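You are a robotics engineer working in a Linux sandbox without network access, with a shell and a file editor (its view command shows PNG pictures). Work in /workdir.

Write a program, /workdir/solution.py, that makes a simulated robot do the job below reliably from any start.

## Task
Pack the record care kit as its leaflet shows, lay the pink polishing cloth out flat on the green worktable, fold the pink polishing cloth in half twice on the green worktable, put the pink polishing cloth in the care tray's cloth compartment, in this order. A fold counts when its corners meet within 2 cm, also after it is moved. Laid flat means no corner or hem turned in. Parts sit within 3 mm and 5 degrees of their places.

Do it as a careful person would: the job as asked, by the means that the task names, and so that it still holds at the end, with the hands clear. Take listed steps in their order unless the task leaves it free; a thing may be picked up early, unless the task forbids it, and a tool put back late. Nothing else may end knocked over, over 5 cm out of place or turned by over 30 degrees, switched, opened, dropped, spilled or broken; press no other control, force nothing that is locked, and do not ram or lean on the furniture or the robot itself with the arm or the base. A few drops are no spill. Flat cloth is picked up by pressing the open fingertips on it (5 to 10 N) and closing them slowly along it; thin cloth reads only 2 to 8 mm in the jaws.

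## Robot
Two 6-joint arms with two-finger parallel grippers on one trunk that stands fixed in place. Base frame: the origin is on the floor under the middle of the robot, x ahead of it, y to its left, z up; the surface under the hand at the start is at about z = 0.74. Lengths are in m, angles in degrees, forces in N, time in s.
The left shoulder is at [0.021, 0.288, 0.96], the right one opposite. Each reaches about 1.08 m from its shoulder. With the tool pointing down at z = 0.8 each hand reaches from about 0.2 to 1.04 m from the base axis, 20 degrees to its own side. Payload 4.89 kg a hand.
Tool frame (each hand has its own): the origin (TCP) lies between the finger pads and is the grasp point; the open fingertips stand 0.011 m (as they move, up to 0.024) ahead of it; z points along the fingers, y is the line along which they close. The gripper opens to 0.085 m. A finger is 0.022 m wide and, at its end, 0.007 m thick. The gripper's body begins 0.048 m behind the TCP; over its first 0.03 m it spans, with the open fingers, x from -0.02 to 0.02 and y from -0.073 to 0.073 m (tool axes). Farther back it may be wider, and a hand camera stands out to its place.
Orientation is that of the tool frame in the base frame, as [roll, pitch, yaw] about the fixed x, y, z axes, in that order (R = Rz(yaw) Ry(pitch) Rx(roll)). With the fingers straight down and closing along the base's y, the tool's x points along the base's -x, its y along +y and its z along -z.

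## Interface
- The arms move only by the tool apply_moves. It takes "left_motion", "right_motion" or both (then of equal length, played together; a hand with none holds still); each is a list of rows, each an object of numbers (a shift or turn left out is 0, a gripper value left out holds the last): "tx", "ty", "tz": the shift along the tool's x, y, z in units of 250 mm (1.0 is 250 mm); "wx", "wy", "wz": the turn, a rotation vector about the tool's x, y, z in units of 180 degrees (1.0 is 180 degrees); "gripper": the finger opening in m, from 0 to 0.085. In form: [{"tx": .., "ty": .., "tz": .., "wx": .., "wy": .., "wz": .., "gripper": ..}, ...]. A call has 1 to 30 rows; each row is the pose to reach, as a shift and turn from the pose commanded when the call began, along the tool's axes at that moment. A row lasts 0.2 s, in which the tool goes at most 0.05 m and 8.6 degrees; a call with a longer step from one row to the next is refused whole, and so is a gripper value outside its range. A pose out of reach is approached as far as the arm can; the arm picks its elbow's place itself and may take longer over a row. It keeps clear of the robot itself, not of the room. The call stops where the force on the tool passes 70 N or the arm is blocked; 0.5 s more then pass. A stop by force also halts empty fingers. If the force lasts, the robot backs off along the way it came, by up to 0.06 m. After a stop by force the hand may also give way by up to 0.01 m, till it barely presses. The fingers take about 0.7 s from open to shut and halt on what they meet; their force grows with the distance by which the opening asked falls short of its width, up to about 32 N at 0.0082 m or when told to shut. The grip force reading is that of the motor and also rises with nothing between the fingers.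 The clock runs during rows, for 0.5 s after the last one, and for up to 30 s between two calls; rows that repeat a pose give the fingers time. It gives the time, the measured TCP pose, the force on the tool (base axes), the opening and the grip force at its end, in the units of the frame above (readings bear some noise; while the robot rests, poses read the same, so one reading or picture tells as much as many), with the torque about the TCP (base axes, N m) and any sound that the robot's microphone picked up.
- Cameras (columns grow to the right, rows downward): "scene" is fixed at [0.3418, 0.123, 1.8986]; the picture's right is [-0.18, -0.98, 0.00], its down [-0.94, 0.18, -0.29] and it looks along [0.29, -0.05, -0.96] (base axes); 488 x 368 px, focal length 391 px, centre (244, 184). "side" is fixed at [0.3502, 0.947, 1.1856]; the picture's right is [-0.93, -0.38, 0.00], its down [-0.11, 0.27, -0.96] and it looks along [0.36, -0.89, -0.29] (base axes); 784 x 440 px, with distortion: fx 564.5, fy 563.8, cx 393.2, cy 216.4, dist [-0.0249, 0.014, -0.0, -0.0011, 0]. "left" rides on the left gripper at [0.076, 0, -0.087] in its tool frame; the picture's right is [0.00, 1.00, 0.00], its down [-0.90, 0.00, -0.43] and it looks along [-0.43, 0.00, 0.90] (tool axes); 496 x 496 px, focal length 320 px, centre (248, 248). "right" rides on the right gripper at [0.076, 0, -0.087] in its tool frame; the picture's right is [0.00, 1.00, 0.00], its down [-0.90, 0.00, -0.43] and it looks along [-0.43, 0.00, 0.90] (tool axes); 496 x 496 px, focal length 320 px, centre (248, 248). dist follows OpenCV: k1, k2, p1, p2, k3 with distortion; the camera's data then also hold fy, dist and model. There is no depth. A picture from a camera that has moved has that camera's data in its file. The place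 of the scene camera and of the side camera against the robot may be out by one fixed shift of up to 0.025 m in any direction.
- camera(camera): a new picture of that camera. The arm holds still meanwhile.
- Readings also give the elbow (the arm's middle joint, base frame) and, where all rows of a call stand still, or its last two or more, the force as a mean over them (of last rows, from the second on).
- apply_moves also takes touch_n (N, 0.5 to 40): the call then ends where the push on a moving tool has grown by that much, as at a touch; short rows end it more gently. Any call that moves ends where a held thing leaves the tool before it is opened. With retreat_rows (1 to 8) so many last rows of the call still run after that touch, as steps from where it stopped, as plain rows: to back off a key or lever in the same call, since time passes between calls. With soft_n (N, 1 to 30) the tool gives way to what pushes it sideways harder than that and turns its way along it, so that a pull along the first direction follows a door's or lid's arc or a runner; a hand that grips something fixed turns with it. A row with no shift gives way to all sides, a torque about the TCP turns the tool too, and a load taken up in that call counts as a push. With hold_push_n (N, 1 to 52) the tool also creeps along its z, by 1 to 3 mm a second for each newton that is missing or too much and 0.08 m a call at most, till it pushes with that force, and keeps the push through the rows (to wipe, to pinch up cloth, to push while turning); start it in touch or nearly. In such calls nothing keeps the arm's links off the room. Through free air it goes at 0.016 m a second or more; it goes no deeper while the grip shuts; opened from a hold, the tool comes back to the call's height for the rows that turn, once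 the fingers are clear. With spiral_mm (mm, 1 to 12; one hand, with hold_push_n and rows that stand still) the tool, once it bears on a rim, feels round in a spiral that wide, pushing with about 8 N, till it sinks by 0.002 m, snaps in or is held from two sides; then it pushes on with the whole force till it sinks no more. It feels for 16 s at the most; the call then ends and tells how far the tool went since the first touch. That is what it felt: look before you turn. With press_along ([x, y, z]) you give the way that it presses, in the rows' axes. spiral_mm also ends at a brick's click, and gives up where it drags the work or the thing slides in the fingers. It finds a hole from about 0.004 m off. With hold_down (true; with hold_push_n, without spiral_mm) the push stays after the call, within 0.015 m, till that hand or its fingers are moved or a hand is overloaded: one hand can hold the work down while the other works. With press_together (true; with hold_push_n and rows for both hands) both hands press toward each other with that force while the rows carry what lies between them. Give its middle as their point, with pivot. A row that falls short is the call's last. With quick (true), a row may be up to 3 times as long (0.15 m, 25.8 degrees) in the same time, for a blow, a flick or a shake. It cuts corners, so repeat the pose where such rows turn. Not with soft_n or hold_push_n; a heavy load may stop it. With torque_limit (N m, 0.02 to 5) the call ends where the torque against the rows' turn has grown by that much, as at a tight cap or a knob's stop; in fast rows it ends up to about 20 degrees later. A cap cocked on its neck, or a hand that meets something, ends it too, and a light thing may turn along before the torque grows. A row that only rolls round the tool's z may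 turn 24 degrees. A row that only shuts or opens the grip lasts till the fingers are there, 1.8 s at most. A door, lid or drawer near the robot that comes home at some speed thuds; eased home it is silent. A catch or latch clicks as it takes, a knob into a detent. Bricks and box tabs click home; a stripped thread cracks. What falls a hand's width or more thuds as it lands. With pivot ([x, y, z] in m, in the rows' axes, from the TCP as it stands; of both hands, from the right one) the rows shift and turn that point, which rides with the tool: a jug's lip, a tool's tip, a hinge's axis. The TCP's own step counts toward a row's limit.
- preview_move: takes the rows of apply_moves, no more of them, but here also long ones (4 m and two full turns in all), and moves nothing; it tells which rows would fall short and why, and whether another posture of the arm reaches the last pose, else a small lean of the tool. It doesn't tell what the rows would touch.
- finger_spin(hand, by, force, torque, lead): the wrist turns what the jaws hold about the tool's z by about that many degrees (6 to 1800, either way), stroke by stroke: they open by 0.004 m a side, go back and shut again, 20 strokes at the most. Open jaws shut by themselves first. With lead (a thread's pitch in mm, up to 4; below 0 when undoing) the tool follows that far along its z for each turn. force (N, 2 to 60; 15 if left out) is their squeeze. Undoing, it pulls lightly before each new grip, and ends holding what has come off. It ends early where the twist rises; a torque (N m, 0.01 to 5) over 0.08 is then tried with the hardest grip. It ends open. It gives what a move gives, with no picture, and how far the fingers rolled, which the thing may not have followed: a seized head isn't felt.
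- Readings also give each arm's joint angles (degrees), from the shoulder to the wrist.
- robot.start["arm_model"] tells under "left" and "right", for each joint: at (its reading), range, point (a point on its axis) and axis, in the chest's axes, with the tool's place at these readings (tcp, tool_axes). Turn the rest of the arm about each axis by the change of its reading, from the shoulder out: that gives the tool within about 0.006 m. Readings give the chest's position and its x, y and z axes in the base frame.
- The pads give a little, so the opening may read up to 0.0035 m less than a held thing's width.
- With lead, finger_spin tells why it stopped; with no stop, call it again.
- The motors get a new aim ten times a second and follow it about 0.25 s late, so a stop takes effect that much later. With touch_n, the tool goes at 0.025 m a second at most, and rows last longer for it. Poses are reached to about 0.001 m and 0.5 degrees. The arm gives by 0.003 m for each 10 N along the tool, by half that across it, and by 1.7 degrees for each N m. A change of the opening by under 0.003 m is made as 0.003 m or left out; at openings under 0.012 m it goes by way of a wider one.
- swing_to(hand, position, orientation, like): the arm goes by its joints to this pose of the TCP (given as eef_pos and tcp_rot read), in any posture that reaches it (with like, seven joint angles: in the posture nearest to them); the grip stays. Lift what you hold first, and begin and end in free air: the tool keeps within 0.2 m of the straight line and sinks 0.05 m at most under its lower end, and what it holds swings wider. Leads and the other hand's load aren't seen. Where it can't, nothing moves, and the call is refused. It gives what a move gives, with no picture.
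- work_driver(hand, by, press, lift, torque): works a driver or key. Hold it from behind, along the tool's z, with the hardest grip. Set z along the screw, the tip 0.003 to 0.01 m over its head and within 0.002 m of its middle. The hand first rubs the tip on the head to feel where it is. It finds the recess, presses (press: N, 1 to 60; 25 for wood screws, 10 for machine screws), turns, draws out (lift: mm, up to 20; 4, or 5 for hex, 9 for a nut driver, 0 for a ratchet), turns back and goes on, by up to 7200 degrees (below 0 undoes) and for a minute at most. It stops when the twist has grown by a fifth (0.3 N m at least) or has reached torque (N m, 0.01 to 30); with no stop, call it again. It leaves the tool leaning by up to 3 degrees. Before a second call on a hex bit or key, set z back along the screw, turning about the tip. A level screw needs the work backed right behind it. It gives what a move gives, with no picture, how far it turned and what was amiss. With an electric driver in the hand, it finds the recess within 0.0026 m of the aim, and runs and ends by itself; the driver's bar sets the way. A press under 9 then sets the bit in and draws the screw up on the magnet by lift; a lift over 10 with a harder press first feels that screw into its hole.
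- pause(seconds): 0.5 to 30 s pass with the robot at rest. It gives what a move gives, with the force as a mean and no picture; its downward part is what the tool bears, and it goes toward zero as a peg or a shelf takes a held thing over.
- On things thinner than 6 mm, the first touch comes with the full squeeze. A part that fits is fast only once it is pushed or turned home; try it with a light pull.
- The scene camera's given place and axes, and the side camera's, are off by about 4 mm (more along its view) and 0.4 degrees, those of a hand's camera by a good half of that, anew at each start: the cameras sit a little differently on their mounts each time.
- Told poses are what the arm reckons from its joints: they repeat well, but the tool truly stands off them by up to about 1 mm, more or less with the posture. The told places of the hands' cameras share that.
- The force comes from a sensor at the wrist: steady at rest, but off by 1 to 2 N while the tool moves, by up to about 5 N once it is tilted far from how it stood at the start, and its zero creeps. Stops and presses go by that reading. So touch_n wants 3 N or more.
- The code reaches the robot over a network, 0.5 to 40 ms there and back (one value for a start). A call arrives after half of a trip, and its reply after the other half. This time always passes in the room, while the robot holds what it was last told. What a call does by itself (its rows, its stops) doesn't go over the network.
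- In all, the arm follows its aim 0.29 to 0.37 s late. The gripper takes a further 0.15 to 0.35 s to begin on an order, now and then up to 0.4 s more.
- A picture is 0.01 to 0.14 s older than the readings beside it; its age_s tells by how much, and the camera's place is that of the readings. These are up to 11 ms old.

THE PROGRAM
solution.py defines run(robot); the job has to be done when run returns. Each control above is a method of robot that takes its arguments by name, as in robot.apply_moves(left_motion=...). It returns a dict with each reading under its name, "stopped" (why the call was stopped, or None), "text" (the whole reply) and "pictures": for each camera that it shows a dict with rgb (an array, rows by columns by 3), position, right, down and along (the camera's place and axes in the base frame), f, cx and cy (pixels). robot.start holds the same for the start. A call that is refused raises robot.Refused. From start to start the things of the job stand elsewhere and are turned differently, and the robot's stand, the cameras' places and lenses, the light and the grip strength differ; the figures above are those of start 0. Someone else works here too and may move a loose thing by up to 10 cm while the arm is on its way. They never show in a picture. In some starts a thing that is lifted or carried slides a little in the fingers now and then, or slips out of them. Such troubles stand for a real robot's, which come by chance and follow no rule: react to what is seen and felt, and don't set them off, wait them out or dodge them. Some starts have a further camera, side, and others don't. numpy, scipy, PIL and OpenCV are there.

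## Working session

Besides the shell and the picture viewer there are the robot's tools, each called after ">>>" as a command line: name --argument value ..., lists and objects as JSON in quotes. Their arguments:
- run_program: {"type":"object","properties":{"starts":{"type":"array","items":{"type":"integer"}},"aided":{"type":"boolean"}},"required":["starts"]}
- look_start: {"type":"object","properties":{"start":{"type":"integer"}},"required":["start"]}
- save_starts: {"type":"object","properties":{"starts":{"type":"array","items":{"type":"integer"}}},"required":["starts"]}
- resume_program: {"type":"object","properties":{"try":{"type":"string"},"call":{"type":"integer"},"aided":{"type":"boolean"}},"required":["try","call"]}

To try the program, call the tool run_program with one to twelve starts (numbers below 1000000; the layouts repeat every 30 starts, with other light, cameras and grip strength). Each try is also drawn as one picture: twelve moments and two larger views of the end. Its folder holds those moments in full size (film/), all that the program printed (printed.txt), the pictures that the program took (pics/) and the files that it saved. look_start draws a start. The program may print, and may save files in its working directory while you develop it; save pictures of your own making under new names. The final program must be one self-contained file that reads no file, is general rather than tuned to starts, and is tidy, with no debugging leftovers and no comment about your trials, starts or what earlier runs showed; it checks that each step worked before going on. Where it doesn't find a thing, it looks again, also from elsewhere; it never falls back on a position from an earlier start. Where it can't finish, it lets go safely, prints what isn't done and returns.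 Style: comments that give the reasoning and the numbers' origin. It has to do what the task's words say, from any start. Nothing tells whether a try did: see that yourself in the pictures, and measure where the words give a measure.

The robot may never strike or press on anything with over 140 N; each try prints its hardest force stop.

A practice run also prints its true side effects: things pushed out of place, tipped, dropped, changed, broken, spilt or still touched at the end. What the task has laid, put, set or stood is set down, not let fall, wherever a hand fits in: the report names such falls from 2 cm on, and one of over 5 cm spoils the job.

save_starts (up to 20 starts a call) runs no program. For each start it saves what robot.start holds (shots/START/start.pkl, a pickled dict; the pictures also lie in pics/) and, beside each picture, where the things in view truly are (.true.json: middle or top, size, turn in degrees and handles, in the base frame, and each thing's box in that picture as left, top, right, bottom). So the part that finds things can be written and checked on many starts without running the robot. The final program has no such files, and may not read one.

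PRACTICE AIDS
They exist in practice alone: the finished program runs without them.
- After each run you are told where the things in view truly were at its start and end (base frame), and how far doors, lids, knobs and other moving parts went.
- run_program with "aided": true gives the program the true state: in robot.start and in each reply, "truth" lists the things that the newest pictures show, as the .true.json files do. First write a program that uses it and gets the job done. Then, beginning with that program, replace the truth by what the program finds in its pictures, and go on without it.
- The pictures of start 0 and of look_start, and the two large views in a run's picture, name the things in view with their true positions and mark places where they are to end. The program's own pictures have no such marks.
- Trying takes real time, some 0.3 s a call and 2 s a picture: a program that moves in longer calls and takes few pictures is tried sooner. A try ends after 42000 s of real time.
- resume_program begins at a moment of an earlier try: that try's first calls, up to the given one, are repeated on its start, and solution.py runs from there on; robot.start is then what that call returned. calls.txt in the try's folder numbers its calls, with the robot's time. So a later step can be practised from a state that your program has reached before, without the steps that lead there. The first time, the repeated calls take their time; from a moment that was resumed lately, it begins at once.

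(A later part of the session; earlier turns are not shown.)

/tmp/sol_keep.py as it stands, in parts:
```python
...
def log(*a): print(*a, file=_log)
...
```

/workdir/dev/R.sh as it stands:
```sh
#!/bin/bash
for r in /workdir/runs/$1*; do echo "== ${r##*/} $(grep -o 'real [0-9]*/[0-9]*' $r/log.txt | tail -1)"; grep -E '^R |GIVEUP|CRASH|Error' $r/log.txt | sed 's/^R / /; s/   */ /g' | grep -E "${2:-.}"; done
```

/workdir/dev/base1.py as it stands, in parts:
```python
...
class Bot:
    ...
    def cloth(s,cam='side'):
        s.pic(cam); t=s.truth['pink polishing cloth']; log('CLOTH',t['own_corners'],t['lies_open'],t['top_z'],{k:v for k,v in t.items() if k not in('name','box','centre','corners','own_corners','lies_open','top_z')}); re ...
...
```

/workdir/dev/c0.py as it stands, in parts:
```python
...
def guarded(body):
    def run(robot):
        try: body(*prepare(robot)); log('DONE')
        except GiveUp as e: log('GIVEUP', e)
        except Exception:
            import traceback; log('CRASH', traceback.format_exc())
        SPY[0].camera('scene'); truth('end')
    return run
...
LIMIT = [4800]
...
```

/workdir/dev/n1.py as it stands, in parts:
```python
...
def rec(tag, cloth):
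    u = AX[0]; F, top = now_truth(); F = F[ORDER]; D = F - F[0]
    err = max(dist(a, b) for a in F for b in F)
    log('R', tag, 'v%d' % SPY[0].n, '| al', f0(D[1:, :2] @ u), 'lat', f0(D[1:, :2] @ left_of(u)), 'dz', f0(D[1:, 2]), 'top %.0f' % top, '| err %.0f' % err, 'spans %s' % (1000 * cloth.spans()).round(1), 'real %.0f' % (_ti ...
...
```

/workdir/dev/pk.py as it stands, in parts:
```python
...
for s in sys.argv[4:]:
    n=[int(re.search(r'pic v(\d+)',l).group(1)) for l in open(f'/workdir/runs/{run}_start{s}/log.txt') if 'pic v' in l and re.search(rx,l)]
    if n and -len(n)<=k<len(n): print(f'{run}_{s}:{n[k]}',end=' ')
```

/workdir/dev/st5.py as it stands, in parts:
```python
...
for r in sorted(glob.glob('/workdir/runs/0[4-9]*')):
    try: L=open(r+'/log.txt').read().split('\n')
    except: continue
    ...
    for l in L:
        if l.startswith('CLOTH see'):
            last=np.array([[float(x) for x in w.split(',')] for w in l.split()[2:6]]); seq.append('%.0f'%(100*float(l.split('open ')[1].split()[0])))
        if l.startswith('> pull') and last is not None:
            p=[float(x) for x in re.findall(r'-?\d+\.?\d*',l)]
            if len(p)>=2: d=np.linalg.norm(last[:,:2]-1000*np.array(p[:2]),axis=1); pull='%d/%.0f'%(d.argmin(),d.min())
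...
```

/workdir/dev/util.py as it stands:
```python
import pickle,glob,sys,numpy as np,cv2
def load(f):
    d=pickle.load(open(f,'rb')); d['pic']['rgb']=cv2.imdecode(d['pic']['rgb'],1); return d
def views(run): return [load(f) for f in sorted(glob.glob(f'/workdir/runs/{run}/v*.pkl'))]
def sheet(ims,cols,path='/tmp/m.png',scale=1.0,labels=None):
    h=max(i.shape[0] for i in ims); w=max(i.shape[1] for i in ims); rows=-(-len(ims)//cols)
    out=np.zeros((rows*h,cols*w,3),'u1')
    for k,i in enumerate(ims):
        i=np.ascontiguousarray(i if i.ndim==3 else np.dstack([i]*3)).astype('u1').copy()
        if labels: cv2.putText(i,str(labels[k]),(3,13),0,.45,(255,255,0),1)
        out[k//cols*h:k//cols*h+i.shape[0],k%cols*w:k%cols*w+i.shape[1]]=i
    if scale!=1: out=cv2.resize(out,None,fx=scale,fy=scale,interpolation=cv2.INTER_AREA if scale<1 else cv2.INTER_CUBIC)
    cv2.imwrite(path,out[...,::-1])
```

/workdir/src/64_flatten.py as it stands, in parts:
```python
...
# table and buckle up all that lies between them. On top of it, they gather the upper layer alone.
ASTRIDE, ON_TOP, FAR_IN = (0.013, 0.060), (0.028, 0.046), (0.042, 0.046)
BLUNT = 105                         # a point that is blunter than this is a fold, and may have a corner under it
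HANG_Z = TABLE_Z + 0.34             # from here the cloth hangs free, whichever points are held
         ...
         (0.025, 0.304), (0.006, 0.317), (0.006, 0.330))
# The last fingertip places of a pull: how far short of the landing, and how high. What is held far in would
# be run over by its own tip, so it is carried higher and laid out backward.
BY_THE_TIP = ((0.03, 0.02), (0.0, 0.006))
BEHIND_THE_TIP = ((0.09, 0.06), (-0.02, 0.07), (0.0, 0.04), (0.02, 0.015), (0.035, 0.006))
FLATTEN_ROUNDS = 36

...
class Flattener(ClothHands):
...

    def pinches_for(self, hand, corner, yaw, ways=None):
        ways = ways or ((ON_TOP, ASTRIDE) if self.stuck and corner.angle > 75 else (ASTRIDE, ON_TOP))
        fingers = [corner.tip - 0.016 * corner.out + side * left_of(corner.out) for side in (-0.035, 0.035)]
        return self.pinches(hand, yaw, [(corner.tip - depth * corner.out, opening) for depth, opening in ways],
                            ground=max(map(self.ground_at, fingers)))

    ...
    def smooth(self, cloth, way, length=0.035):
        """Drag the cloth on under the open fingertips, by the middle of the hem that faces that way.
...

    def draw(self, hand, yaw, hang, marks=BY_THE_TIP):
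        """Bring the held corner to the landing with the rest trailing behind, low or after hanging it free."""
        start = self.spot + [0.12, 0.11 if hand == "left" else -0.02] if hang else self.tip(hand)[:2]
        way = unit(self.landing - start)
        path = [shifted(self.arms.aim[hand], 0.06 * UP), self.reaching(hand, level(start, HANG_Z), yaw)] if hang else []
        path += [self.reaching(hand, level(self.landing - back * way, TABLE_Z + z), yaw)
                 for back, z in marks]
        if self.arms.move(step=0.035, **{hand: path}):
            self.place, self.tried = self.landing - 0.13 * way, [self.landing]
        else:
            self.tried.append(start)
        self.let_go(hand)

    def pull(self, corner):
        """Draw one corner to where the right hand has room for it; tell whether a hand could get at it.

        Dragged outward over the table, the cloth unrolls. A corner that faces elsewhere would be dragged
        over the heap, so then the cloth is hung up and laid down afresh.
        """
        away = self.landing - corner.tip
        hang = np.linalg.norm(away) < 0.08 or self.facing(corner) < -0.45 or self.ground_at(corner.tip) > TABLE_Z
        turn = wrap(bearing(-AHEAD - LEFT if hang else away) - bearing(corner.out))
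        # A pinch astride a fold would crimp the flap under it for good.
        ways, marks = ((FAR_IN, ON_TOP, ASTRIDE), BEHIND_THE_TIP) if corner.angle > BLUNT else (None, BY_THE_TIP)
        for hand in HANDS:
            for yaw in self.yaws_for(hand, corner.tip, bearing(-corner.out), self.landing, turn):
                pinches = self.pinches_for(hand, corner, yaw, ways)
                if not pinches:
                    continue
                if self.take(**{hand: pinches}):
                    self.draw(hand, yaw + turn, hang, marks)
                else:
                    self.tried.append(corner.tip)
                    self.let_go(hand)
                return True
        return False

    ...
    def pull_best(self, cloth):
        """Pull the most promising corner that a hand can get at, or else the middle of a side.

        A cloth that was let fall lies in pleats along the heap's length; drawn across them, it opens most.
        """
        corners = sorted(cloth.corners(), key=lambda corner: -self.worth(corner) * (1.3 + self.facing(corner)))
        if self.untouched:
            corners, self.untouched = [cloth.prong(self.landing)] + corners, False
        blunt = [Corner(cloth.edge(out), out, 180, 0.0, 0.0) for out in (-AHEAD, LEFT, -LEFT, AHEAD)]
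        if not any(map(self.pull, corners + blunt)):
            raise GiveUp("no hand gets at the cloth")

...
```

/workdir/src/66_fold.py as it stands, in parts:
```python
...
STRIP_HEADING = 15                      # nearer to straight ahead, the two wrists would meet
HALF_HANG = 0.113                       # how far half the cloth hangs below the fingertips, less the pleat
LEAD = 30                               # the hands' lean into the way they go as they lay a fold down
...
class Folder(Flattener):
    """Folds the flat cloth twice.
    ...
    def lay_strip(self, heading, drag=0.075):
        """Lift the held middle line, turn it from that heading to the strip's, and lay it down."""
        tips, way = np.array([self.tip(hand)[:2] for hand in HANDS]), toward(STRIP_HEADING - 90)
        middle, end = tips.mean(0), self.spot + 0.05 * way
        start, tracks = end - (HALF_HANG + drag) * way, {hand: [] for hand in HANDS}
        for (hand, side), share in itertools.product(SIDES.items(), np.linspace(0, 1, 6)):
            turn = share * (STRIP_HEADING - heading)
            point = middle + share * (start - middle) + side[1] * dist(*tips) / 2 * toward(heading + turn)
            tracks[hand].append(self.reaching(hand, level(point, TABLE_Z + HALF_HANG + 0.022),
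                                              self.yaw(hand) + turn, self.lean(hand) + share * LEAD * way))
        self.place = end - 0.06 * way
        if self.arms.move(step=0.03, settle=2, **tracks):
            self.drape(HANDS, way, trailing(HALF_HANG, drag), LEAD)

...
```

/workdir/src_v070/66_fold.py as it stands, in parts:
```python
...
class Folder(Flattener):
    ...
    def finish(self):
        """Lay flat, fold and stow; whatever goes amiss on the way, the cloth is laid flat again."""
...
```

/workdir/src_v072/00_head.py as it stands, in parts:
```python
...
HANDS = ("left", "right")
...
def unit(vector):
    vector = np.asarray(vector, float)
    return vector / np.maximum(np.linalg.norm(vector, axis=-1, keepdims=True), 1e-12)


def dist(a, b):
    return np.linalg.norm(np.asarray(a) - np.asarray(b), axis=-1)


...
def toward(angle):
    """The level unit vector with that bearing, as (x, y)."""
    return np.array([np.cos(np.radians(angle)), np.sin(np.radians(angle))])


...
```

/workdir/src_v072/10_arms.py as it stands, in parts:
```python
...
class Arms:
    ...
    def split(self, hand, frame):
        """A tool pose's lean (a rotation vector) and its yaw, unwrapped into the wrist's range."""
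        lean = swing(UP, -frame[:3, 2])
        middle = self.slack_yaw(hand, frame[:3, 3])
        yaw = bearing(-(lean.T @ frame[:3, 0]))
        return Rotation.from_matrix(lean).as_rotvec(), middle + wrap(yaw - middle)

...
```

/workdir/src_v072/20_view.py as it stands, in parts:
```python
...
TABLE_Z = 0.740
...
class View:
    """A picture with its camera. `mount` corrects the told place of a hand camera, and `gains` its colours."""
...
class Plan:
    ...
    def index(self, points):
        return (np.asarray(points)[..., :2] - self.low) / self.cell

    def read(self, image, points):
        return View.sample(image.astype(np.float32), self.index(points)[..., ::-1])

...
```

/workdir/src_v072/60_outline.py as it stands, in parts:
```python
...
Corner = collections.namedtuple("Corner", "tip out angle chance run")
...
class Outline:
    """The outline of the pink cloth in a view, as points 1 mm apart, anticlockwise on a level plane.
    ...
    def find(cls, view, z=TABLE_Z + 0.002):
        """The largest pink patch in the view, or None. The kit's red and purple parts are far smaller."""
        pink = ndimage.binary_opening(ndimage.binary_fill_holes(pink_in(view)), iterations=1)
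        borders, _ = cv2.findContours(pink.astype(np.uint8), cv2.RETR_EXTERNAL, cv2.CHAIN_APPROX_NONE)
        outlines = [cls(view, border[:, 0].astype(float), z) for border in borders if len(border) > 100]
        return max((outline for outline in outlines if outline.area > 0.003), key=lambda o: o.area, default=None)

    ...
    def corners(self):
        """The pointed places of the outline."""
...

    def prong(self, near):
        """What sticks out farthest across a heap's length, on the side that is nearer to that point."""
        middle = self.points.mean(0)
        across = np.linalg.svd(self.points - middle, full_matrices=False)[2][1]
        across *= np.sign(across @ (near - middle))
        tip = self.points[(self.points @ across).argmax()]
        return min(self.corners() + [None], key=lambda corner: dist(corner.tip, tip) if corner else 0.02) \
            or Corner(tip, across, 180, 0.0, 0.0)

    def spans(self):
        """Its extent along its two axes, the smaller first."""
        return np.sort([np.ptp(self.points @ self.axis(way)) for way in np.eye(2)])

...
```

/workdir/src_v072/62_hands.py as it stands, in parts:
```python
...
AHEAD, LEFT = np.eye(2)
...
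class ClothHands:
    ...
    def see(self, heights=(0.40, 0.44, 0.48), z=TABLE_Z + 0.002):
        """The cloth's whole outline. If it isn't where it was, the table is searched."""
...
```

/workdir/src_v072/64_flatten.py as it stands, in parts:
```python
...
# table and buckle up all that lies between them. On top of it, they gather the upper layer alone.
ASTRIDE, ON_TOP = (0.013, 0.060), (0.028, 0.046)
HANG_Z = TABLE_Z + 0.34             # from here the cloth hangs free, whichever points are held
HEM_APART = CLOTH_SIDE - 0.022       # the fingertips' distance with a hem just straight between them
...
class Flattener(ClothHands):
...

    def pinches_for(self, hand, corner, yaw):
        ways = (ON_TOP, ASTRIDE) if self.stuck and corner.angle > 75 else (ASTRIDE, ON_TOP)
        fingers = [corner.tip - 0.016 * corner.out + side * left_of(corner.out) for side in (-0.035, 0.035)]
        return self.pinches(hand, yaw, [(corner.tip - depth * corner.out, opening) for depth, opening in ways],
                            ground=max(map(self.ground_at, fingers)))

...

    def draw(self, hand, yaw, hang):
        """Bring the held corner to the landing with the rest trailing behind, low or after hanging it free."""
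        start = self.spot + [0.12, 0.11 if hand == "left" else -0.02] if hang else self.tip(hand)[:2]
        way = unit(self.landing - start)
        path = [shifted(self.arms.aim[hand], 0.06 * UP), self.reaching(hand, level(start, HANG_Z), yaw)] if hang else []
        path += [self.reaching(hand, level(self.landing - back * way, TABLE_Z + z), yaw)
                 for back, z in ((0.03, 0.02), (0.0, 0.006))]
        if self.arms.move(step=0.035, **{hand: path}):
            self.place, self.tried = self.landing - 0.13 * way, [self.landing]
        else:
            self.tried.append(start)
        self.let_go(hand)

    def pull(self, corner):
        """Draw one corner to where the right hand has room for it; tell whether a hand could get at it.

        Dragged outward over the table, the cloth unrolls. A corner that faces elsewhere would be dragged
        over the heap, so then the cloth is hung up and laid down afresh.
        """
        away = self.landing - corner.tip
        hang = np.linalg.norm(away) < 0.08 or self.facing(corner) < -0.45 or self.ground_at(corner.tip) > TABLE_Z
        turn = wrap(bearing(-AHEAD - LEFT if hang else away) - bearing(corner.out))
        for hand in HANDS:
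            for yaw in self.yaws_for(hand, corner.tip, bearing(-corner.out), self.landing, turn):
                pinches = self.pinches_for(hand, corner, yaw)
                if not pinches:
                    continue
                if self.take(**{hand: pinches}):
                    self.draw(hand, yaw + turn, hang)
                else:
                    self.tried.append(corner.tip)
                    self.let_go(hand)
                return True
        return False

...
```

View /tmp/m.png

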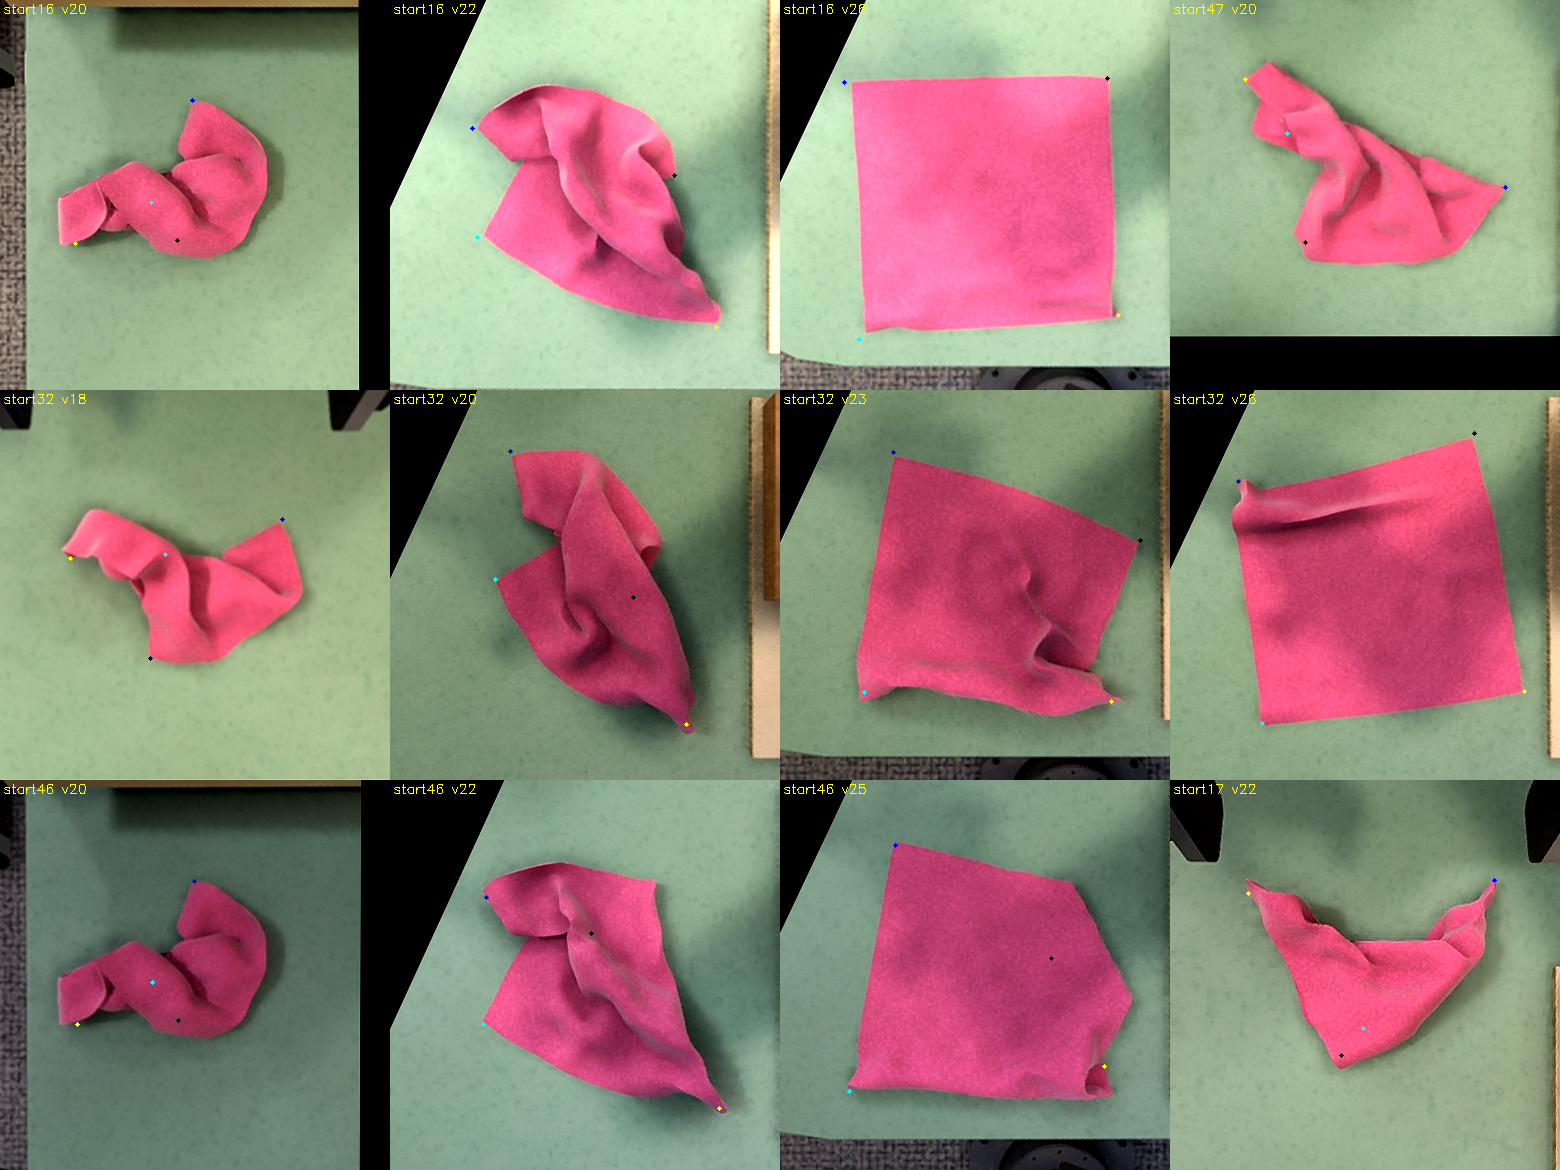

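```bash
cd /workdir; python - <<'E'
def sub(path, old, new):
    s=open(path).read(); assert s.count(old)==1,(path,old,s.count(old)); open(path,'w').write(s.replace(old,new))
F='src/64_flatten.py'
sub(F,'''ASTRIDE, ON_TOP, FAR_IN = (0.013, 0.060), (0.028, 0.046), (0.042, 0.046)
''','''ASTRIDE, ON_TOP = (0.013, 0.060), (0.028, 0.046)
''')
sub(F,'''    def pinches_for(self, hand, corner, yaw, ways=None):
        ways = ways or ((ON_TOP, ASTRIDE) if self.stuck and corner.angle > 75 else (ASTRIDE, ON_TOP))
''','''    def pinches_for(self, hand, corner, yaw):
        ways = (ON_TOP, ASTRIDE) if self.stuck and corner.angle > 75 else (ASTRIDE, ON_TOP)
''')
sub(F,'''    def draw(self, hand, yaw, hang, marks=BY_THE_TIP):''','''    def draw(self, hand, yaw, hang):''')
sub(F,'''                 for back, z in marks]''','''                 for back, z in ((0.03, 0.02), (0.0, 0.006))]''')
sub(F,'''# The last fingertip places of a pull: how far short of the landing, and how high. What is held far in would
# be run over by its own tip, so it is carried higher and laid out backward.
BY_THE_TIP = ((0.03, 0.02), (0.0, 0.006))
BEHIND_THE_TIP = ((0.09, 0.06), (-0.02, 0.07), (0.0, 0.04), (0.02, 0.015), (0.035, 0.006))
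''','')
sub(F,'''        # A pinch astride a fold would crimp the flap under it for good.
        ways, marks = ((FAR_IN, ON_TOP, ASTRIDE), BEHIND_THE_TIP) if corner.angle > BLUNT else (None, BY_THE_TIP)
''','')
sub(F,'pinches = self.pinches_for(hand, corner, yaw, ways)','pinches = self.pinches_for(hand, corner, yaw)')
sub(F,'self.draw(hand, yaw + turn, hang, marks)','self.draw(hand, yaw + turn, hang)')
sub(F,'''            corners, self.untouched = [cloth.prong(self.landing)] + corners, False
''','''            along, across = cloth.heap_axes(self.landing)
            prong, tail = cloth.outermost(across), cloth.outermost(along + 0.6 * across)
            corners, self.untouched = [prong if prong.angle < BLUNT else tail] + corners, False
''')
O='src/60_outline.py'
s=open(O).read(); a=s.index('    def prong('); b=s.index('    def spans(')
s=s[:a]+'''    def heap_axes(self, near):
        """A heap's directions: along its length to its thinner end, and across it to the side of that point."""
        middle = self.points.mean(0)
        along, across = np.linalg.svd(self.points - middle, full_matrices=False)[2]

        def width(end):
            reach = self.points @ end
            return np.ptp(self.points[reach > reach.max() - 0.06] @ across)

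        return min((along, -along), key=width), across * np.sign(across @ (near - middle))

    def outermost(self, way):
        """The pointed place that sticks out farthest that way, or a blunt one if there is none within 20 mm."""
        tip = self.points[(self.points @ way).argmax()]
        near = [corner for corner in self.corners() if dist(corner.tip, tip) < 0.02]
        return min(near, key=lambda corner: dist(corner.tip, tip), default=Corner(tip, unit(way), 180, 0.0, 0.0))

'''+s[b:]
open(O,'w').write(s)
E
cat dev/lib.py | head -60
```

```text
import sys,glob; sys.path.insert(0,'/workdir/dev')
from util import *
for f in sorted(glob.glob('/workdir/src/*.py')): exec(compile(open(f).read(),f,'exec'))
np.set_printoptions(precision=3,suppress=True,linewidth=200)
TN=dict(zip([p.name for p in KIT],['green bubble level','walnut record brush','purple stylus gel pot','black stylus scale','silver record weight','red stylus box','yellow stylus brush','orange cleaner bottle','blue cleaner bottle','brass spindle adapter']))
def true_pose(part,t): return pose(np.array(t['centre'])-UP*part.height/2,spin(UP,t['yaw']))
def overlay(V,part,T,size=240,pad=1.25,draw=True):
    c=V.project(part.middle(T)); r=pad*np.hypot(part.radius,part.height/2)*V.focal/max((part.middle(T)-V.eye)@V.frame[:3,2],.05); s=size/2/r
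    im=cv2.warpAffine(V.rgb,np.array([[s,0,size/2-s*c[0]],[0,s,size/2-s*c[1]]]),(size,size),flags=cv2.INTER_CUBIC).clip(0,255).astype('u1')
    if draw:
        for p in (V.project(apply(T,part.edges_from(apply(inverse(T),V.eye))[0]))-c)*s+size/2: cv2.circle(im,(int(round(p[0]*4)),int(round(p[1]*4))),3,(0,255,255),-1,cv2.LINE_AA,2)
    return im
def run_views(run):
    try: mount=pickle.load(open(f'/workdir/runs/{run}/mount.pkl','rb'))
    except Exception: mount={h:np.eye(4) for h in HANDS}
    out=[]
    for n,d in enumerate(views(run)):
        if d['camera'] not in HANDS: out.append(None); continue
        V=View(d['pic'],mount[d['camera']],d['last'][d['camera']+'_finger_gap']); V.d=d; V.tag=d['tag']; V.n=n+1; out.append(V)
    return out
def true_tray(V):
    t=V.d['all']['record care tray']; return pose([*t['centre'][:2],0],spin(UP,t['yaw']))
def recal(run):
    vs=run_views(run); T,m,met=refine_tray(true_tray(vs[0]),vs[:6],mount=np.eye(4),reaches=(7,5,4,3,2,2))
    for V in vs:
        if V is not None and V.d['camera']=='right': V.frame=V.told@m
    return [V for V in vs if V is not None],T,m
def state(V):
    "true tray, packed parts and the frames of the loose ones"
    T=true_tray(V); packed=[]; loose={}
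    for p in KIT:
        q=V.d['all'].get(TN[p.name])
        if q and dist(p.middle(T@p.pocket),q['centre'])<0.004: packed.append(p)
        elif q: loose[p]=true_pose(p,q)
    return T,packed,loose
def masked(V,frames):
    o=copy.copy(V); o.clear=V.clear.copy()
    for p,f in frames.items(): o.hide(apply(f,p.edge))
    return o
```

```bash
cd /workdir/dev; cat > st6.py <<'E'
from lib import *
import re
rows=[]
for r in sorted(glob.glob('/workdir/runs/07[0-3]*')):
    L=open(r+'/log.txt').read().split('\n'); s=int(r.split('start')[1])
    try: i=[k for k,l in enumerate(L) if l.startswith('CLOTH see')][0]
    except: continue
    n=int(re.search(r'pic v(\d+)',L[i-1])[1]); C=np.array([[float(x) for x in w.split(',')] for w in L[i].split()[2:6]])/1000
    spot=np.array([float(x) for x in re.findall(r'-?\d+\.?\d*',[l for l in L if l.startswith('SPOT')][0])][:2])
    d=load(r+'/v%03d.pkl'%n); mount=pickle.load(open(r+'/mount.pkl','rb'))[0]
    V=View(d['pic'],mount[d['camera']],0.085); o=Outline.find(V); land=spot-[.1,.09]
    al,ac=o.heap_axes(land); p,t=o.outermost(ac),o.outermost(al+.6*ac)
    f=lambda c:'ang %3.0f ch %.2f c%d d %2.0f face %5.2f'%(c.angle,c.chance,dist(C[:,:2],c.tip).argmin(),1000*dist(C[:,:2],c.tip).min(),unit(land-c.tip)@c.out)
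    rows.append((s%30,'prong '+f(p)+' | tail '+f(t)))
last=None
for k,t in sorted(rows):
    if k!=last or int(t.split()[2])>102: print('%2d'%k,t)
    last=k
E
python st6.py
```

```text
 0 prong ang 105 ch 0.38 c3 d 12 face  0.71 | tail ang  87 ch 0.28 c0 d  4 face -0.52
 0 prong ang 106 ch 0.39 c3 d 15 face  0.71 | tail ang  85 ch 0.31 c0 d  4 face -0.53
 0 prong ang 107 ch 0.40 c3 d 15 face  0.70 | tail ang  85 ch 0.29 c0 d  2 face -0.52
 1 prong ang  95 ch 0.41 c3 d  2 face  0.16 | tail ang  54 ch 0.62 c0 d  3 face -0.51
 2 prong ang 103 ch 0.42 c3 d  1 face -0.19 | tail ang  58 ch 0.70 c0 d 12 face -0.35
 2 prong ang 180 ch 0.00 c3 d 26 face  0.46 | tail ang  60 ch 0.57 c0 d  9 face -0.38
 3 prong ang  99 ch 0.73 c3 d  4 face  0.31 | tail ang  80 ch 0.24 c0 d  2 face -0.13
 4 prong ang  98 ch 0.76 c3 d  3 face  0.21 | tail ang  34 ch 0.57 c0 d 11 face -0.32
 5 prong ang  97 ch 0.68 c3 d  2 face  0.40 | tail ang  45 ch 0.60 c0 d  5 face -0.06
 6 prong ang  98 ch 0.69 c3 d  4 face  0.01 | tail ang  69 ch 0.53 c0 d 11 face -0.84
 7 prong ang 102 ch 0.43 c3 d  1 face  0.90 | tail ang  83 ch 0.47 c0 d 11 face -0.05
 8 prong ang 101 ch 0.66 c3 d  2 face -0.08 | tail ang  64 ch 0.50 c0 d  4 face -0.42
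 9 prong ang  92 ch 0.52 c3 d  3 face  0.32 | tail ang  76 ch 0.42 c0 d 30 face -0.75
10 prong ang 116 ch 0.24 c1 d 88 face  0.16 | tail ang  74 ch 0.48 c0 d  9 face -0.54
10 prong ang 180 ch 0.00 c1 d 87 face  0.69 | tail ang  76 ch 0.41 c0 d  3 face -0.52
11 prong ang 101 ch 0.67 c3 d  1 face  0.01 | tail ang  92 ch 0.36 c0 d 65 face -0.44
12 prong ang  98 ch 0.29 c3 d 22 face  0.04 | tail ang  61 ch 0.57 c0 d  2 face -0.69
13 prong ang  97 ch 0.74 c3 d  2 face  0.30 | tail ang  65 ch 0.48 c0 d  3 face -0.56
14 prong ang  91 ch 0.21 c3 d 26 face  0.96 | tail ang  83 ch 0.42 c0 d 18 face -0.32
15 prong ang  89 ch 0.36 c3 d 21 face  0.64 | tail ang  66 ch 0.49 c0 d 18 face -0.61
16 prong ang 180 ch 0.00 c3 d 32 face  0.96 | tail ang  74 ch 0.28 c0 d 21 face  0.08
16 prong ang 180 ch 0.00 c3 d 41 face  0.96 | tail ang  72 ch 0.28 c0 d 15 face  0.10
16 prong ang 180 ch 0.00 c3 d 46 face  0.97 | tail ang  74 ch 0.28 c0 d 17 face  0.12
17 prong ang 112 ch 0.40 c3 d 20 face -0.02 | tail ang  76 ch 0.40 c0 d  0 face -0.66
17 prong ang 113 ch 0.41 c3 d 20 face -0.02 | tail ang  76 ch 0.39 c0 d  1 face -0.67
17 prong ang 115 ch 0.36 c3 d 20 face -0.02 | tail ang  75 ch 0.30 c0 d  1 face -0.66
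17 prong ang 117 ch 0.36 c3 d 20 face -0.04 | tail ang  77 ch 0.43 c0 d  1 face -0.67
18 prong ang 102 ch 0.66 c3 d  0 face  0.78 | tail ang  83 ch 0.37 c0 d  3 face -0.28
19 prong ang  99 ch 0.36 c3 d 18 face  0.58 | tail ang  61 ch 0.62 c0 d  2 face -0.58
20 prong ang  99 ch 0.79 c3 d  4 face  0.25 | tail ang  45 ch 0.74 c0 d  6 face -0.71
21 prong ang  97 ch 0.70 c3 d  1 face  0.42 | tail ang  45 ch 0.42 c0 d  1 face  0.06
22 prong ang 122 ch 0.39 c3 d 17 face  0.97 | tail ang  62 ch 0.38 c0 d  7 face  0.25
22 prong ang 122 ch 0.52 c3 d 19 face  0.97 | tail ang  60 ch 0.33 c0 d  5 face  0.21
22 prong ang 124 ch 0.43 c3 d 16 face  0.97 | tail ang  58 ch 0.39 c0 d  7 face  0.26
23 prong ang  97 ch 0.66 c3 d  2 face  0.34 | tail ang  53 ch 0.30 c0 d  3 face -0.02
24 prong ang 114 ch 0.25 c3 d 16 face  0.57 | tail ang  74 ch 0.37 c0 d 10 face -0.32
24 prong ang 114 ch 0.28 c3 d 20 face  0.58 | tail ang  76 ch 0.40 c0 d  8 face -0.34
25 prong ang  97 ch 0.68 c3 d  4 face  0.37 | tail ang  39 ch 0.45 c0 d  3 face -0.07
26 prong ang  89 ch 0.53 c3 d 15 face -0.12 | tail ang  76 ch 0.56 c0 d 20 face -0.72
27 prong ang  98 ch 0.60 c3 d  2 face  0.10 | tail ang  59 ch 0.61 c0 d  6 face -0.53
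28 prong ang  98 ch 0.65 c3 d  1 face  0.96 | tail ang  64 ch 0.67 c0 d  1 face -0.41
29 prong ang  98 ch 0.60 c3 d  1 face  0.03 | tail ang  71 ch 0.45 c0 d  5 face -0.49
```

```bash
cd /workdir; for b in 070 071 072 073; do dev/R.sh $b 'strip|quarter' | tr '\n' ' ' | sed 's/== /\n/g' | sed 's/real [0-9/]*//g; s/spans \[[^]]*\]//g; s/v[0-9][0-9]//g; s/True//g; s/_start/ /; s/  */ /g' | grep strip | cut -c1-130; done
```

```text
070 110 strip far -5 1 near -4 -2 z 10 1 3 4 top 13 ord 0123 
070 123 strip far -4 -1 near -2 -1 z 3 1 4 5 top 10 ord 0123 
070 124 strip far 5 4 near 3 -2 z 3 1 1 2 top 10 ord 1230 
070 126 strip far 5 3 near 1 -0 z 3 1 1 3 top 5 ord 1230 
070 140 strip far -5 -1 near -2 -1 z 3 1 4 7 top 12 ord 0123 
070 351 strip far -1 -2 near 1 -1 z 3 1 1 3 top 12 ord 0123 
070 421 strip far -4 -2 near 1 -1 z 3 1 5 7 top 15 ord 0123 
070 451 strip far -4 -2 near 0 0 z 3 2 1 3 top 13 ord 0123 
070 883 strip far -12 -3 near -7 -1 z 4 2 1 2 top 11 ord 0123 
070 913 strip far -12 -3 near -5 -2 z 4 2 1 2 top 12 ord 0123 
070 94 strip far 3 2 near -1 -2 z 3 1 1 2 top 8 ord 1230 
070 96 strip far 3 -3 near 2 0 z 3 1 1 5 top 8 ord 1230 
071 960 strip far -11 -22 near -2 -3 top 21 quarter | al -1 3 -8 lat -15 -4 1 dz 8 -7 -8 top 22 | err 24 
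071 962 strip far -6 -2 near -3 -1 top 13 quarter | al 2 -1 -13 lat -5 0 4 dz -1 -3 -4 top 20 | err 18 
071 965 strip far -8 -0 near -6 -2 top 13 quarter False | al 7 8 -10 lat -11 -11 -2 dz -1 -6 -9 top 29 | err 20 
071 968 strip far -7 -0 near -5 -2 top 13 quarter | al 3 -0 -11 lat -5 -1 3 dz -6 -9 -10 top 19 | err 16 
071 970 strip far 1 -1 near 31 -11 top 25 quarter | al 6 -15 -6 lat -3 -20 6 dz -12 -10 -8 top 22 | err 27 
071 972 strip far -7 -2 near -4 -2 top 14 quarter | al 4 6 -7 lat -9 -6 -1 dz -9 -11 -12 top 22 | err 14 
071 975 strip far -4 -2 near -5 -2 top 13 quarter | al 5 5 -13 lat -7 -6 0 dz -1 -3 -3 top 21 | err 20 
071 977 strip far -0 -1 near 21 -9 top 17 quarter | al 7 -14 -8 lat -2 -18 2 dz -3 -6 -5 top 15 | err 27 
071 979 strip far -7 -2 near -2 -1 top 13 quarter | al 4 2 -11 lat -7 -4 2 dz -3 -6 -5 top 21 | err 18 
071 982 strip far 20 6 near -4 -3 top 19 quarter | al 19 21 9 lat 3 -5 2 dz 3 -4 -4 top 21 | err 21 
071 985 strip far -3 -2 near -2 -0 top 12 quarter | al 6 5 -12 lat -9 -8 1 dz 0 -3 -3 top 26 | err 21 
071 988 strip far -10 -4 near -4 -1 top 12 quarter | al 3 3 -12 lat -9 -1 6 dz 0 -4 -4 top 22 | err 21 
072 907 strip far -3 -1 near -3 -0 top 11 quarter | al 4 3 -6 lat -3 -2 1 dz -2 -4 -4 top 18 | err 11 
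072 909 strip far -4 -2 near -1 -1 top 13 quarter | al 6 4 -7 lat -7 -5 -1 dz -2 -4 -4 top 22 | err 13 
072 911 strip far 5 3 near 1 -1 top 9 quarter | al 8 6 -1 lat 2 -1 5 dz -4 -5 -5 top 15 | err 9 
072 914 strip far -1 -2 near -8 -2 top 13 quarter | al 5 7 -6 lat -0 -2 3 dz -7 -10 -11 top 17 | err 14 
072 918 strip far -14 -3 near -7 -2 top 12 quarter False | al 19 -7 -22 lat -12 6 18 dz -5 -7 -6 top 47 | err 51 
072 923 strip far -6 -1 near -3 -0 top 12 quarter | al 4 2 -7 lat -2 0 3 dz -1 -3 -8 top 16 | err 13 
072 924 strip far -4 -3 near -5 -2 top 13 quarter | al 2 -0 -9 lat -4 -1 2 dz -1 -4 -4 top 16 | err 13 
072 926 strip far -2 -4 near -2 -1 top 13 quarter | al 6 3 -8 lat -6 -3 1 dz 0 -3 -3 top 19 | err 16 
072 927 strip far -6 -1 near -1 -2 top 12 quarter | al 3 2 -7 lat -3 -1 2 dz -1 -3 -3 top 17 | err 11 
072 929 strip far -2 -3 near -0 -1 top 12 quarter | al 6 5 -5 lat -7 -8 -4 dz -1 -4 -5 top 22 | err 12 
073 887 strip far 1 -1 near 1 1 top 16 quarter | al 10 8 0 lat -6 -12 -9 dz -3 -7 -7 top 34 | err 16 
073 922 strip far -1 3 near -13 -2 top 16 quarter | al 6 11 -13 lat -1 -2 -2 dz 0 -2 -10 top 22 | err 25 
073 932 strip far 2 -3 near 3 0 top 10 quarter | al 8 10 3 lat -3 -13 -11 dz 2 -6 -6 top 17 | err 17 
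073 940 strip far 1 1 near 3 -3 top 11 quarter | al 5 5 -2 lat -0 -11 -3 dz -1 -1 -5 top 17 | err 12 
073 943 strip far -8 -3 near 1 -2 top 12 quarter | al 2 1 -10 lat -7 -5 0 dz -1 -6 -7 top 21 | err 16 
073 954 strip far -7 -2 near -9 3 top 11 quarter | al 3 1 -22 lat -6 -1 -6 dz -5 -8 -10 top 20 | err 25 
```

```bash
cd /workdir; python - <<'E'
def sub(path, old, new):
    s=open(path).read(); assert s.count(old)==1,(path,old,s.count(old)); open(path,'w').write(s.replace(old,new))
G='src/66_fold.py'
sub(G,"way = np.array([self.tip(hand)[:2] for hand in HANDS]), toward(STRIP_HEADING - 90)","way = np.array([self.tip(hand)[:2] for hand in HANDS]), toward(STRIP_HEADING - 90 - SKEW)")
sub(G,"HALF_HANG = 0.113 ","SKEW = 0\nHALF_HANG = 0.113 ")
sub('src/64_flatten.py','BLUNT = 105 ','BLUNT = 104.5 ')
E
sed -n '/def lay_strip/,/def fold_twice/p' src/66_fold.py | head -18; grep -n "gap" dev/mock2.py | head
cat > dev/n3.py <<'E'
LIMIT[0] = 720
_fold = Folder.fold
def fold_(self, cloth, slack):
    cloth = _fold(self, cloth, slack)
    if cloth:
        self.smooth(cloth, -AHEAD, 0.03); cloth = self.see((0.34, 0.42, 0.48), TABLE_Z + 0.004); rec('pressed', cloth)
    return cloth
Folder.fold = fold_
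def body(r, f): f.finish()
run = guarded(body)
E
```

```text
    def lay_strip(self, heading, drag=0.075):
        """Lift the held middle line, turn it from that heading to the strip's, and lay it down."""
        tips, way = np.array([self.tip(hand)[:2] for hand in HANDS]), toward(STRIP_HEADING - 90 - SKEW)
        middle, end = tips.mean(0), self.spot + 0.05 * way
        start, tracks = end - (HALF_HANG + drag) * way, {hand: [] for hand in HANDS}
        for (hand, side), share in itertools.product(SIDES.items(), np.linspace(0, 1, 6)):
            turn = share * (STRIP_HEADING - heading)
            point = middle + share * (start - middle) + side[1] * dist(*tips) / 2 * toward(heading + turn)
            tracks[hand].append(self.reaching(hand, level(point, TABLE_Z + HALF_HANG + 0.022),
                                              self.yaw(hand) + turn, self.lean(hand) + share * LEAD * way))
        self.place = end - 0.06 * way
        if self.arms.move(step=0.03, settle=2, **tracks):
            self.drape(HANDS, way, trailing(HALF_HANG, drag), LEAD)

    def fold_twice(self, cloth):
45:            P=[G['apply'](tracks[h][i] if h in tracks else self.aim[h],G['hand_points'](round(max(self.gap(h),gr[h] if isinstance(gr.get(h),float) else 0),3))) for h in ('left','right')]
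```

```bash
cd /workdir; sed -i 's/^SKEW = 0/SKEW = 5/' src/66_fold.py; grep -n "0.0016" dev/mock*.py | head -3; sed -i 's/0\.0016/0.0034/' dev/mock2.py dev/mock.py 2>/dev/null; dev/build.sh dev/c0.py dev/n1.py dev/n3.py; (timeout 280 python dev/mock2.py 0 >/tmp/o0 2>&1; tail -3 /tmp/o0; grep -E 'CRASH|Error|GIVEUP|DONE|^> |^R ' /tmp/mock/log.txt | cut -c1-100 | tail -30)
```

```text
dev/mock.py:17:            r[h+'_ft_force']=[0,0,0.]; r[h+'_torque']=[0,0,0.]; r[h+'_finger_gap']=max(s.g[h],0.0016); r[h+'_grip_force']=0
0 sim time 202 max stretch 0.949
min stretch 0.26 least hand distance 0.017
> lay_flat 
> pull ([0.701 0.235],[-0.992 -0.126],90.61,0.8625,0)
> draw left,29.53,False
> spread {left,right},{left,right},[1. 0.]
> smooth [1. 0.]
> smooth [-1. -0.],0.06298
> smooth [0. 1.],0.05156
R lay_flat open 0.26 area 1.012 real 1
> fold_once 
R strip True v15 far   26  181 near  110   74 top 53 spans [129. 257.] real 1
> fold_twice 
R raise_arch [  3. -12.] gap 3.4
R clamp_arch True 3.4
R quarter True v20 | al   26  -16 -126 lat  181  113   39 dz    0    0   31 top 53 | err 210 spans [
> smooth [-1. -0.],0.03
R pressed v22 | al   26  -16 -126 lat  181  113   39 dz    0    0   31 top 53 | err 210 spans [255.4
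> put_away 0
> stow 
R stowgrip True 3.4
R tray v26 | al   26  -16 -126 lat  181  113   39 dz    0    0   31 top 53 | err 210 spans [128.1 12
R put_away True
DONE
```

```bash
cd /workdir && ls && ls src && wc -l src/*.py solution.py && tail -60 solution.py
```

```text
__pycache__
dev
log.txt
pics
runs
shots
solution.py
src
src_v034
src_v035
src_v037
src_v040
src_v046
src_v049
src_v054
src_v055
src_v056
src_v057
src_v058
src_v059
src_v060
src_v070
src_v071
src_v072
start0
t1.py
t2.py
00_head.py
10_arms.py
18_colour.py
20_view.py
25_kit.py
30_shape.py
32_parts.py
40_fit.py
42_tray.py
44_search.py
50_bench.py
55_pack.py
60_outline.py
62_hands.py
64_flatten.py
66_fold.py
68_stow.py
90_run.py
    94 src/00_head.py
   152 src/10_arms.py
    68 src/18_colour.py
   157 src/20_view.py
    36 src/25_kit.py
   124 src/30_shape.py
    30 src/32_parts.py
    32 src/40_fit.py
    94 src/42_tray.py
   185 src/44_search.py
   167 src/50_bench.py
   380 src/55_pack.py
   145 src/60_outline.py
   279 src/62_hands.py
   256 src/64_flatten.py
   186 src/66_fold.py
   104 src/68_stow.py
    34 src/90_run.py
  2698 solution.py
  5221 total
ORDER = [0, 1, 2, 3]; AX = [AHEAD]
def look_truth():
    SPY[0].camera('scene'); return np.array(TRUTH['pink polishing cloth']['own_corners']) * 1000, 1000 * (TRUTH['pink polishing cloth']['top_z'] - TABLE_Z)
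def now_truth(): return np.array(TRUTH['pink polishing cloth']['own_corners']) * 1000, 1000 * (TRUTH['pink polishing cloth']['top_z'] - TABLE_Z)
def f0(a): return ' '.join('%4.0f' % x for x in a)
def strip_order(u):
    S, top = now_truth(); far = np.argsort(-S[:, :2] @ u)
    a, b = far[:2]; na = [k for k in far[2:] if (k - a) % 2][0]; nb = [k for k in far[2:] if k != na][0]
    ORDER[:] = [a, b, nb, na] if S[a, 2] + S[na, 2] > S[b, 2] + S[nb, 2] else [b, a, na, nb]
    return S[ORDER], top
def rec(tag, cloth):
    u = AX[0]; F, top = now_truth(); F = F[ORDER]; D = F - F[0]
    err = max(dist(a, b) for a in F for b in F)
    log('R', tag, 'v%d' % SPY[0].n, '| al', f0(D[1:, :2] @ u), 'lat', f0(D[1:, :2] @ left_of(u)), 'dz', f0(D[1:, 2]), 'top %.0f' % top, '| err %.0f' % err, 'spans %s' % (1000 * cloth.spans()).round(1), 'real %.0f' % (_time.time() - SPY[0].t0))
_lf = lies_folded
def lies_folded(cloth, length, tol):
    ok = _lf(cloth, length, tol)
    try:
        if length > 0.2:
            u = AX[0] = -left_of(cloth.axis(LEFT)); S, top = strip_order(u); v = left_of(u)
            log('R strip', ok, 'v%d' % SPY[0].n, 'far', f0([(S[1] - S[0])[:2] @ u, (S[1] - S[0])[:2] @ v]), 'near', f0([(S[2] - S[3])[:2] @ u, (S[2] - S[3])[:2] @ v]), 'top %.0f' % top, 'spans', (1000 * cloth.spans()).round(), 'real %.0f' % (_time.time() - SPY[0].t0))
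        else: rec('quarter %s' % ok, cloth)
    except Exception as e: log('R ?', ok, (1000 * cloth.spans()).round())
    return ok
_see3 = ClothHands.see
def see3(self, *a, **k):
    o = _see3(self, *a, **k)
    if len(a) > 1 and a[1] > POCKET_FLOOR:
        rec('tray', o); _pickle.dump((self.bench.tray, self.bench.mount, self.bench.gains), open('tray%d.pkl' % SPY[0].n, 'wb'))
    return o
ClothHands.see = see3
_pa = Stower.put_away
def pa(self, *a):
    ok = _pa(self, *a); log('R put_away', ok); return ok
Stower.put_away = pa
def tell(owner, name, text):
    old = getattr(owner, name)
    def g(self, *a, **k):
        r = old(self, *a, **k); log('R', name, text(self, r, *a)); return r
    setattr(owner, name, g)
tell(Folder, 'raise_arch', lambda s, r, fold, hems, out: 'None' if r is None else '%s gap %.1f' % ((1000 * (r - hems)).round(), 1000 * s.arms.gap('right')))
tell(Folder, 'clamp_arch', lambda s, r, *a: '%s %.1f' % (r, 1000 * s.arms.gap('left')))
tell(Flattener, 'lay_flat', lambda s, r: 'open %s area %.3f real %.0f' % (TRUTH['pink polishing cloth']['lies_open'], r.area / CLOTH_SIDE ** 2, _time.time() - SPY[0].t0))
_tk = ClothHands.take
def tk(self, *a, **k):
    r = _tk(self, *a, **k)
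    if SPY[0].tag.startswith('stow'): log('R stowgrip', r, *['%.1f' % (1000 * self.arms.gap(h)) for h in k if h in HANDS])
    return r
ClothHands.take = tk
trace(Packer, 'pack', enter=True); trace(Packer, 'pick', 'insert', 'set_down', 'all_seated')
LIMIT[0] = 720
_fold = Folder.fold
def fold_(self, cloth, slack):
    cloth = _fold(self, cloth, slack)
    if cloth:
        self.smooth(cloth, -AHEAD, 0.03); cloth = self.see((0.34, 0.42, 0.48), TABLE_Z + 0.004); rec('pressed', cloth)
    return cloth
Folder.fold = fold_
def body(r, f): f.finish()
run = guarded(body)
```

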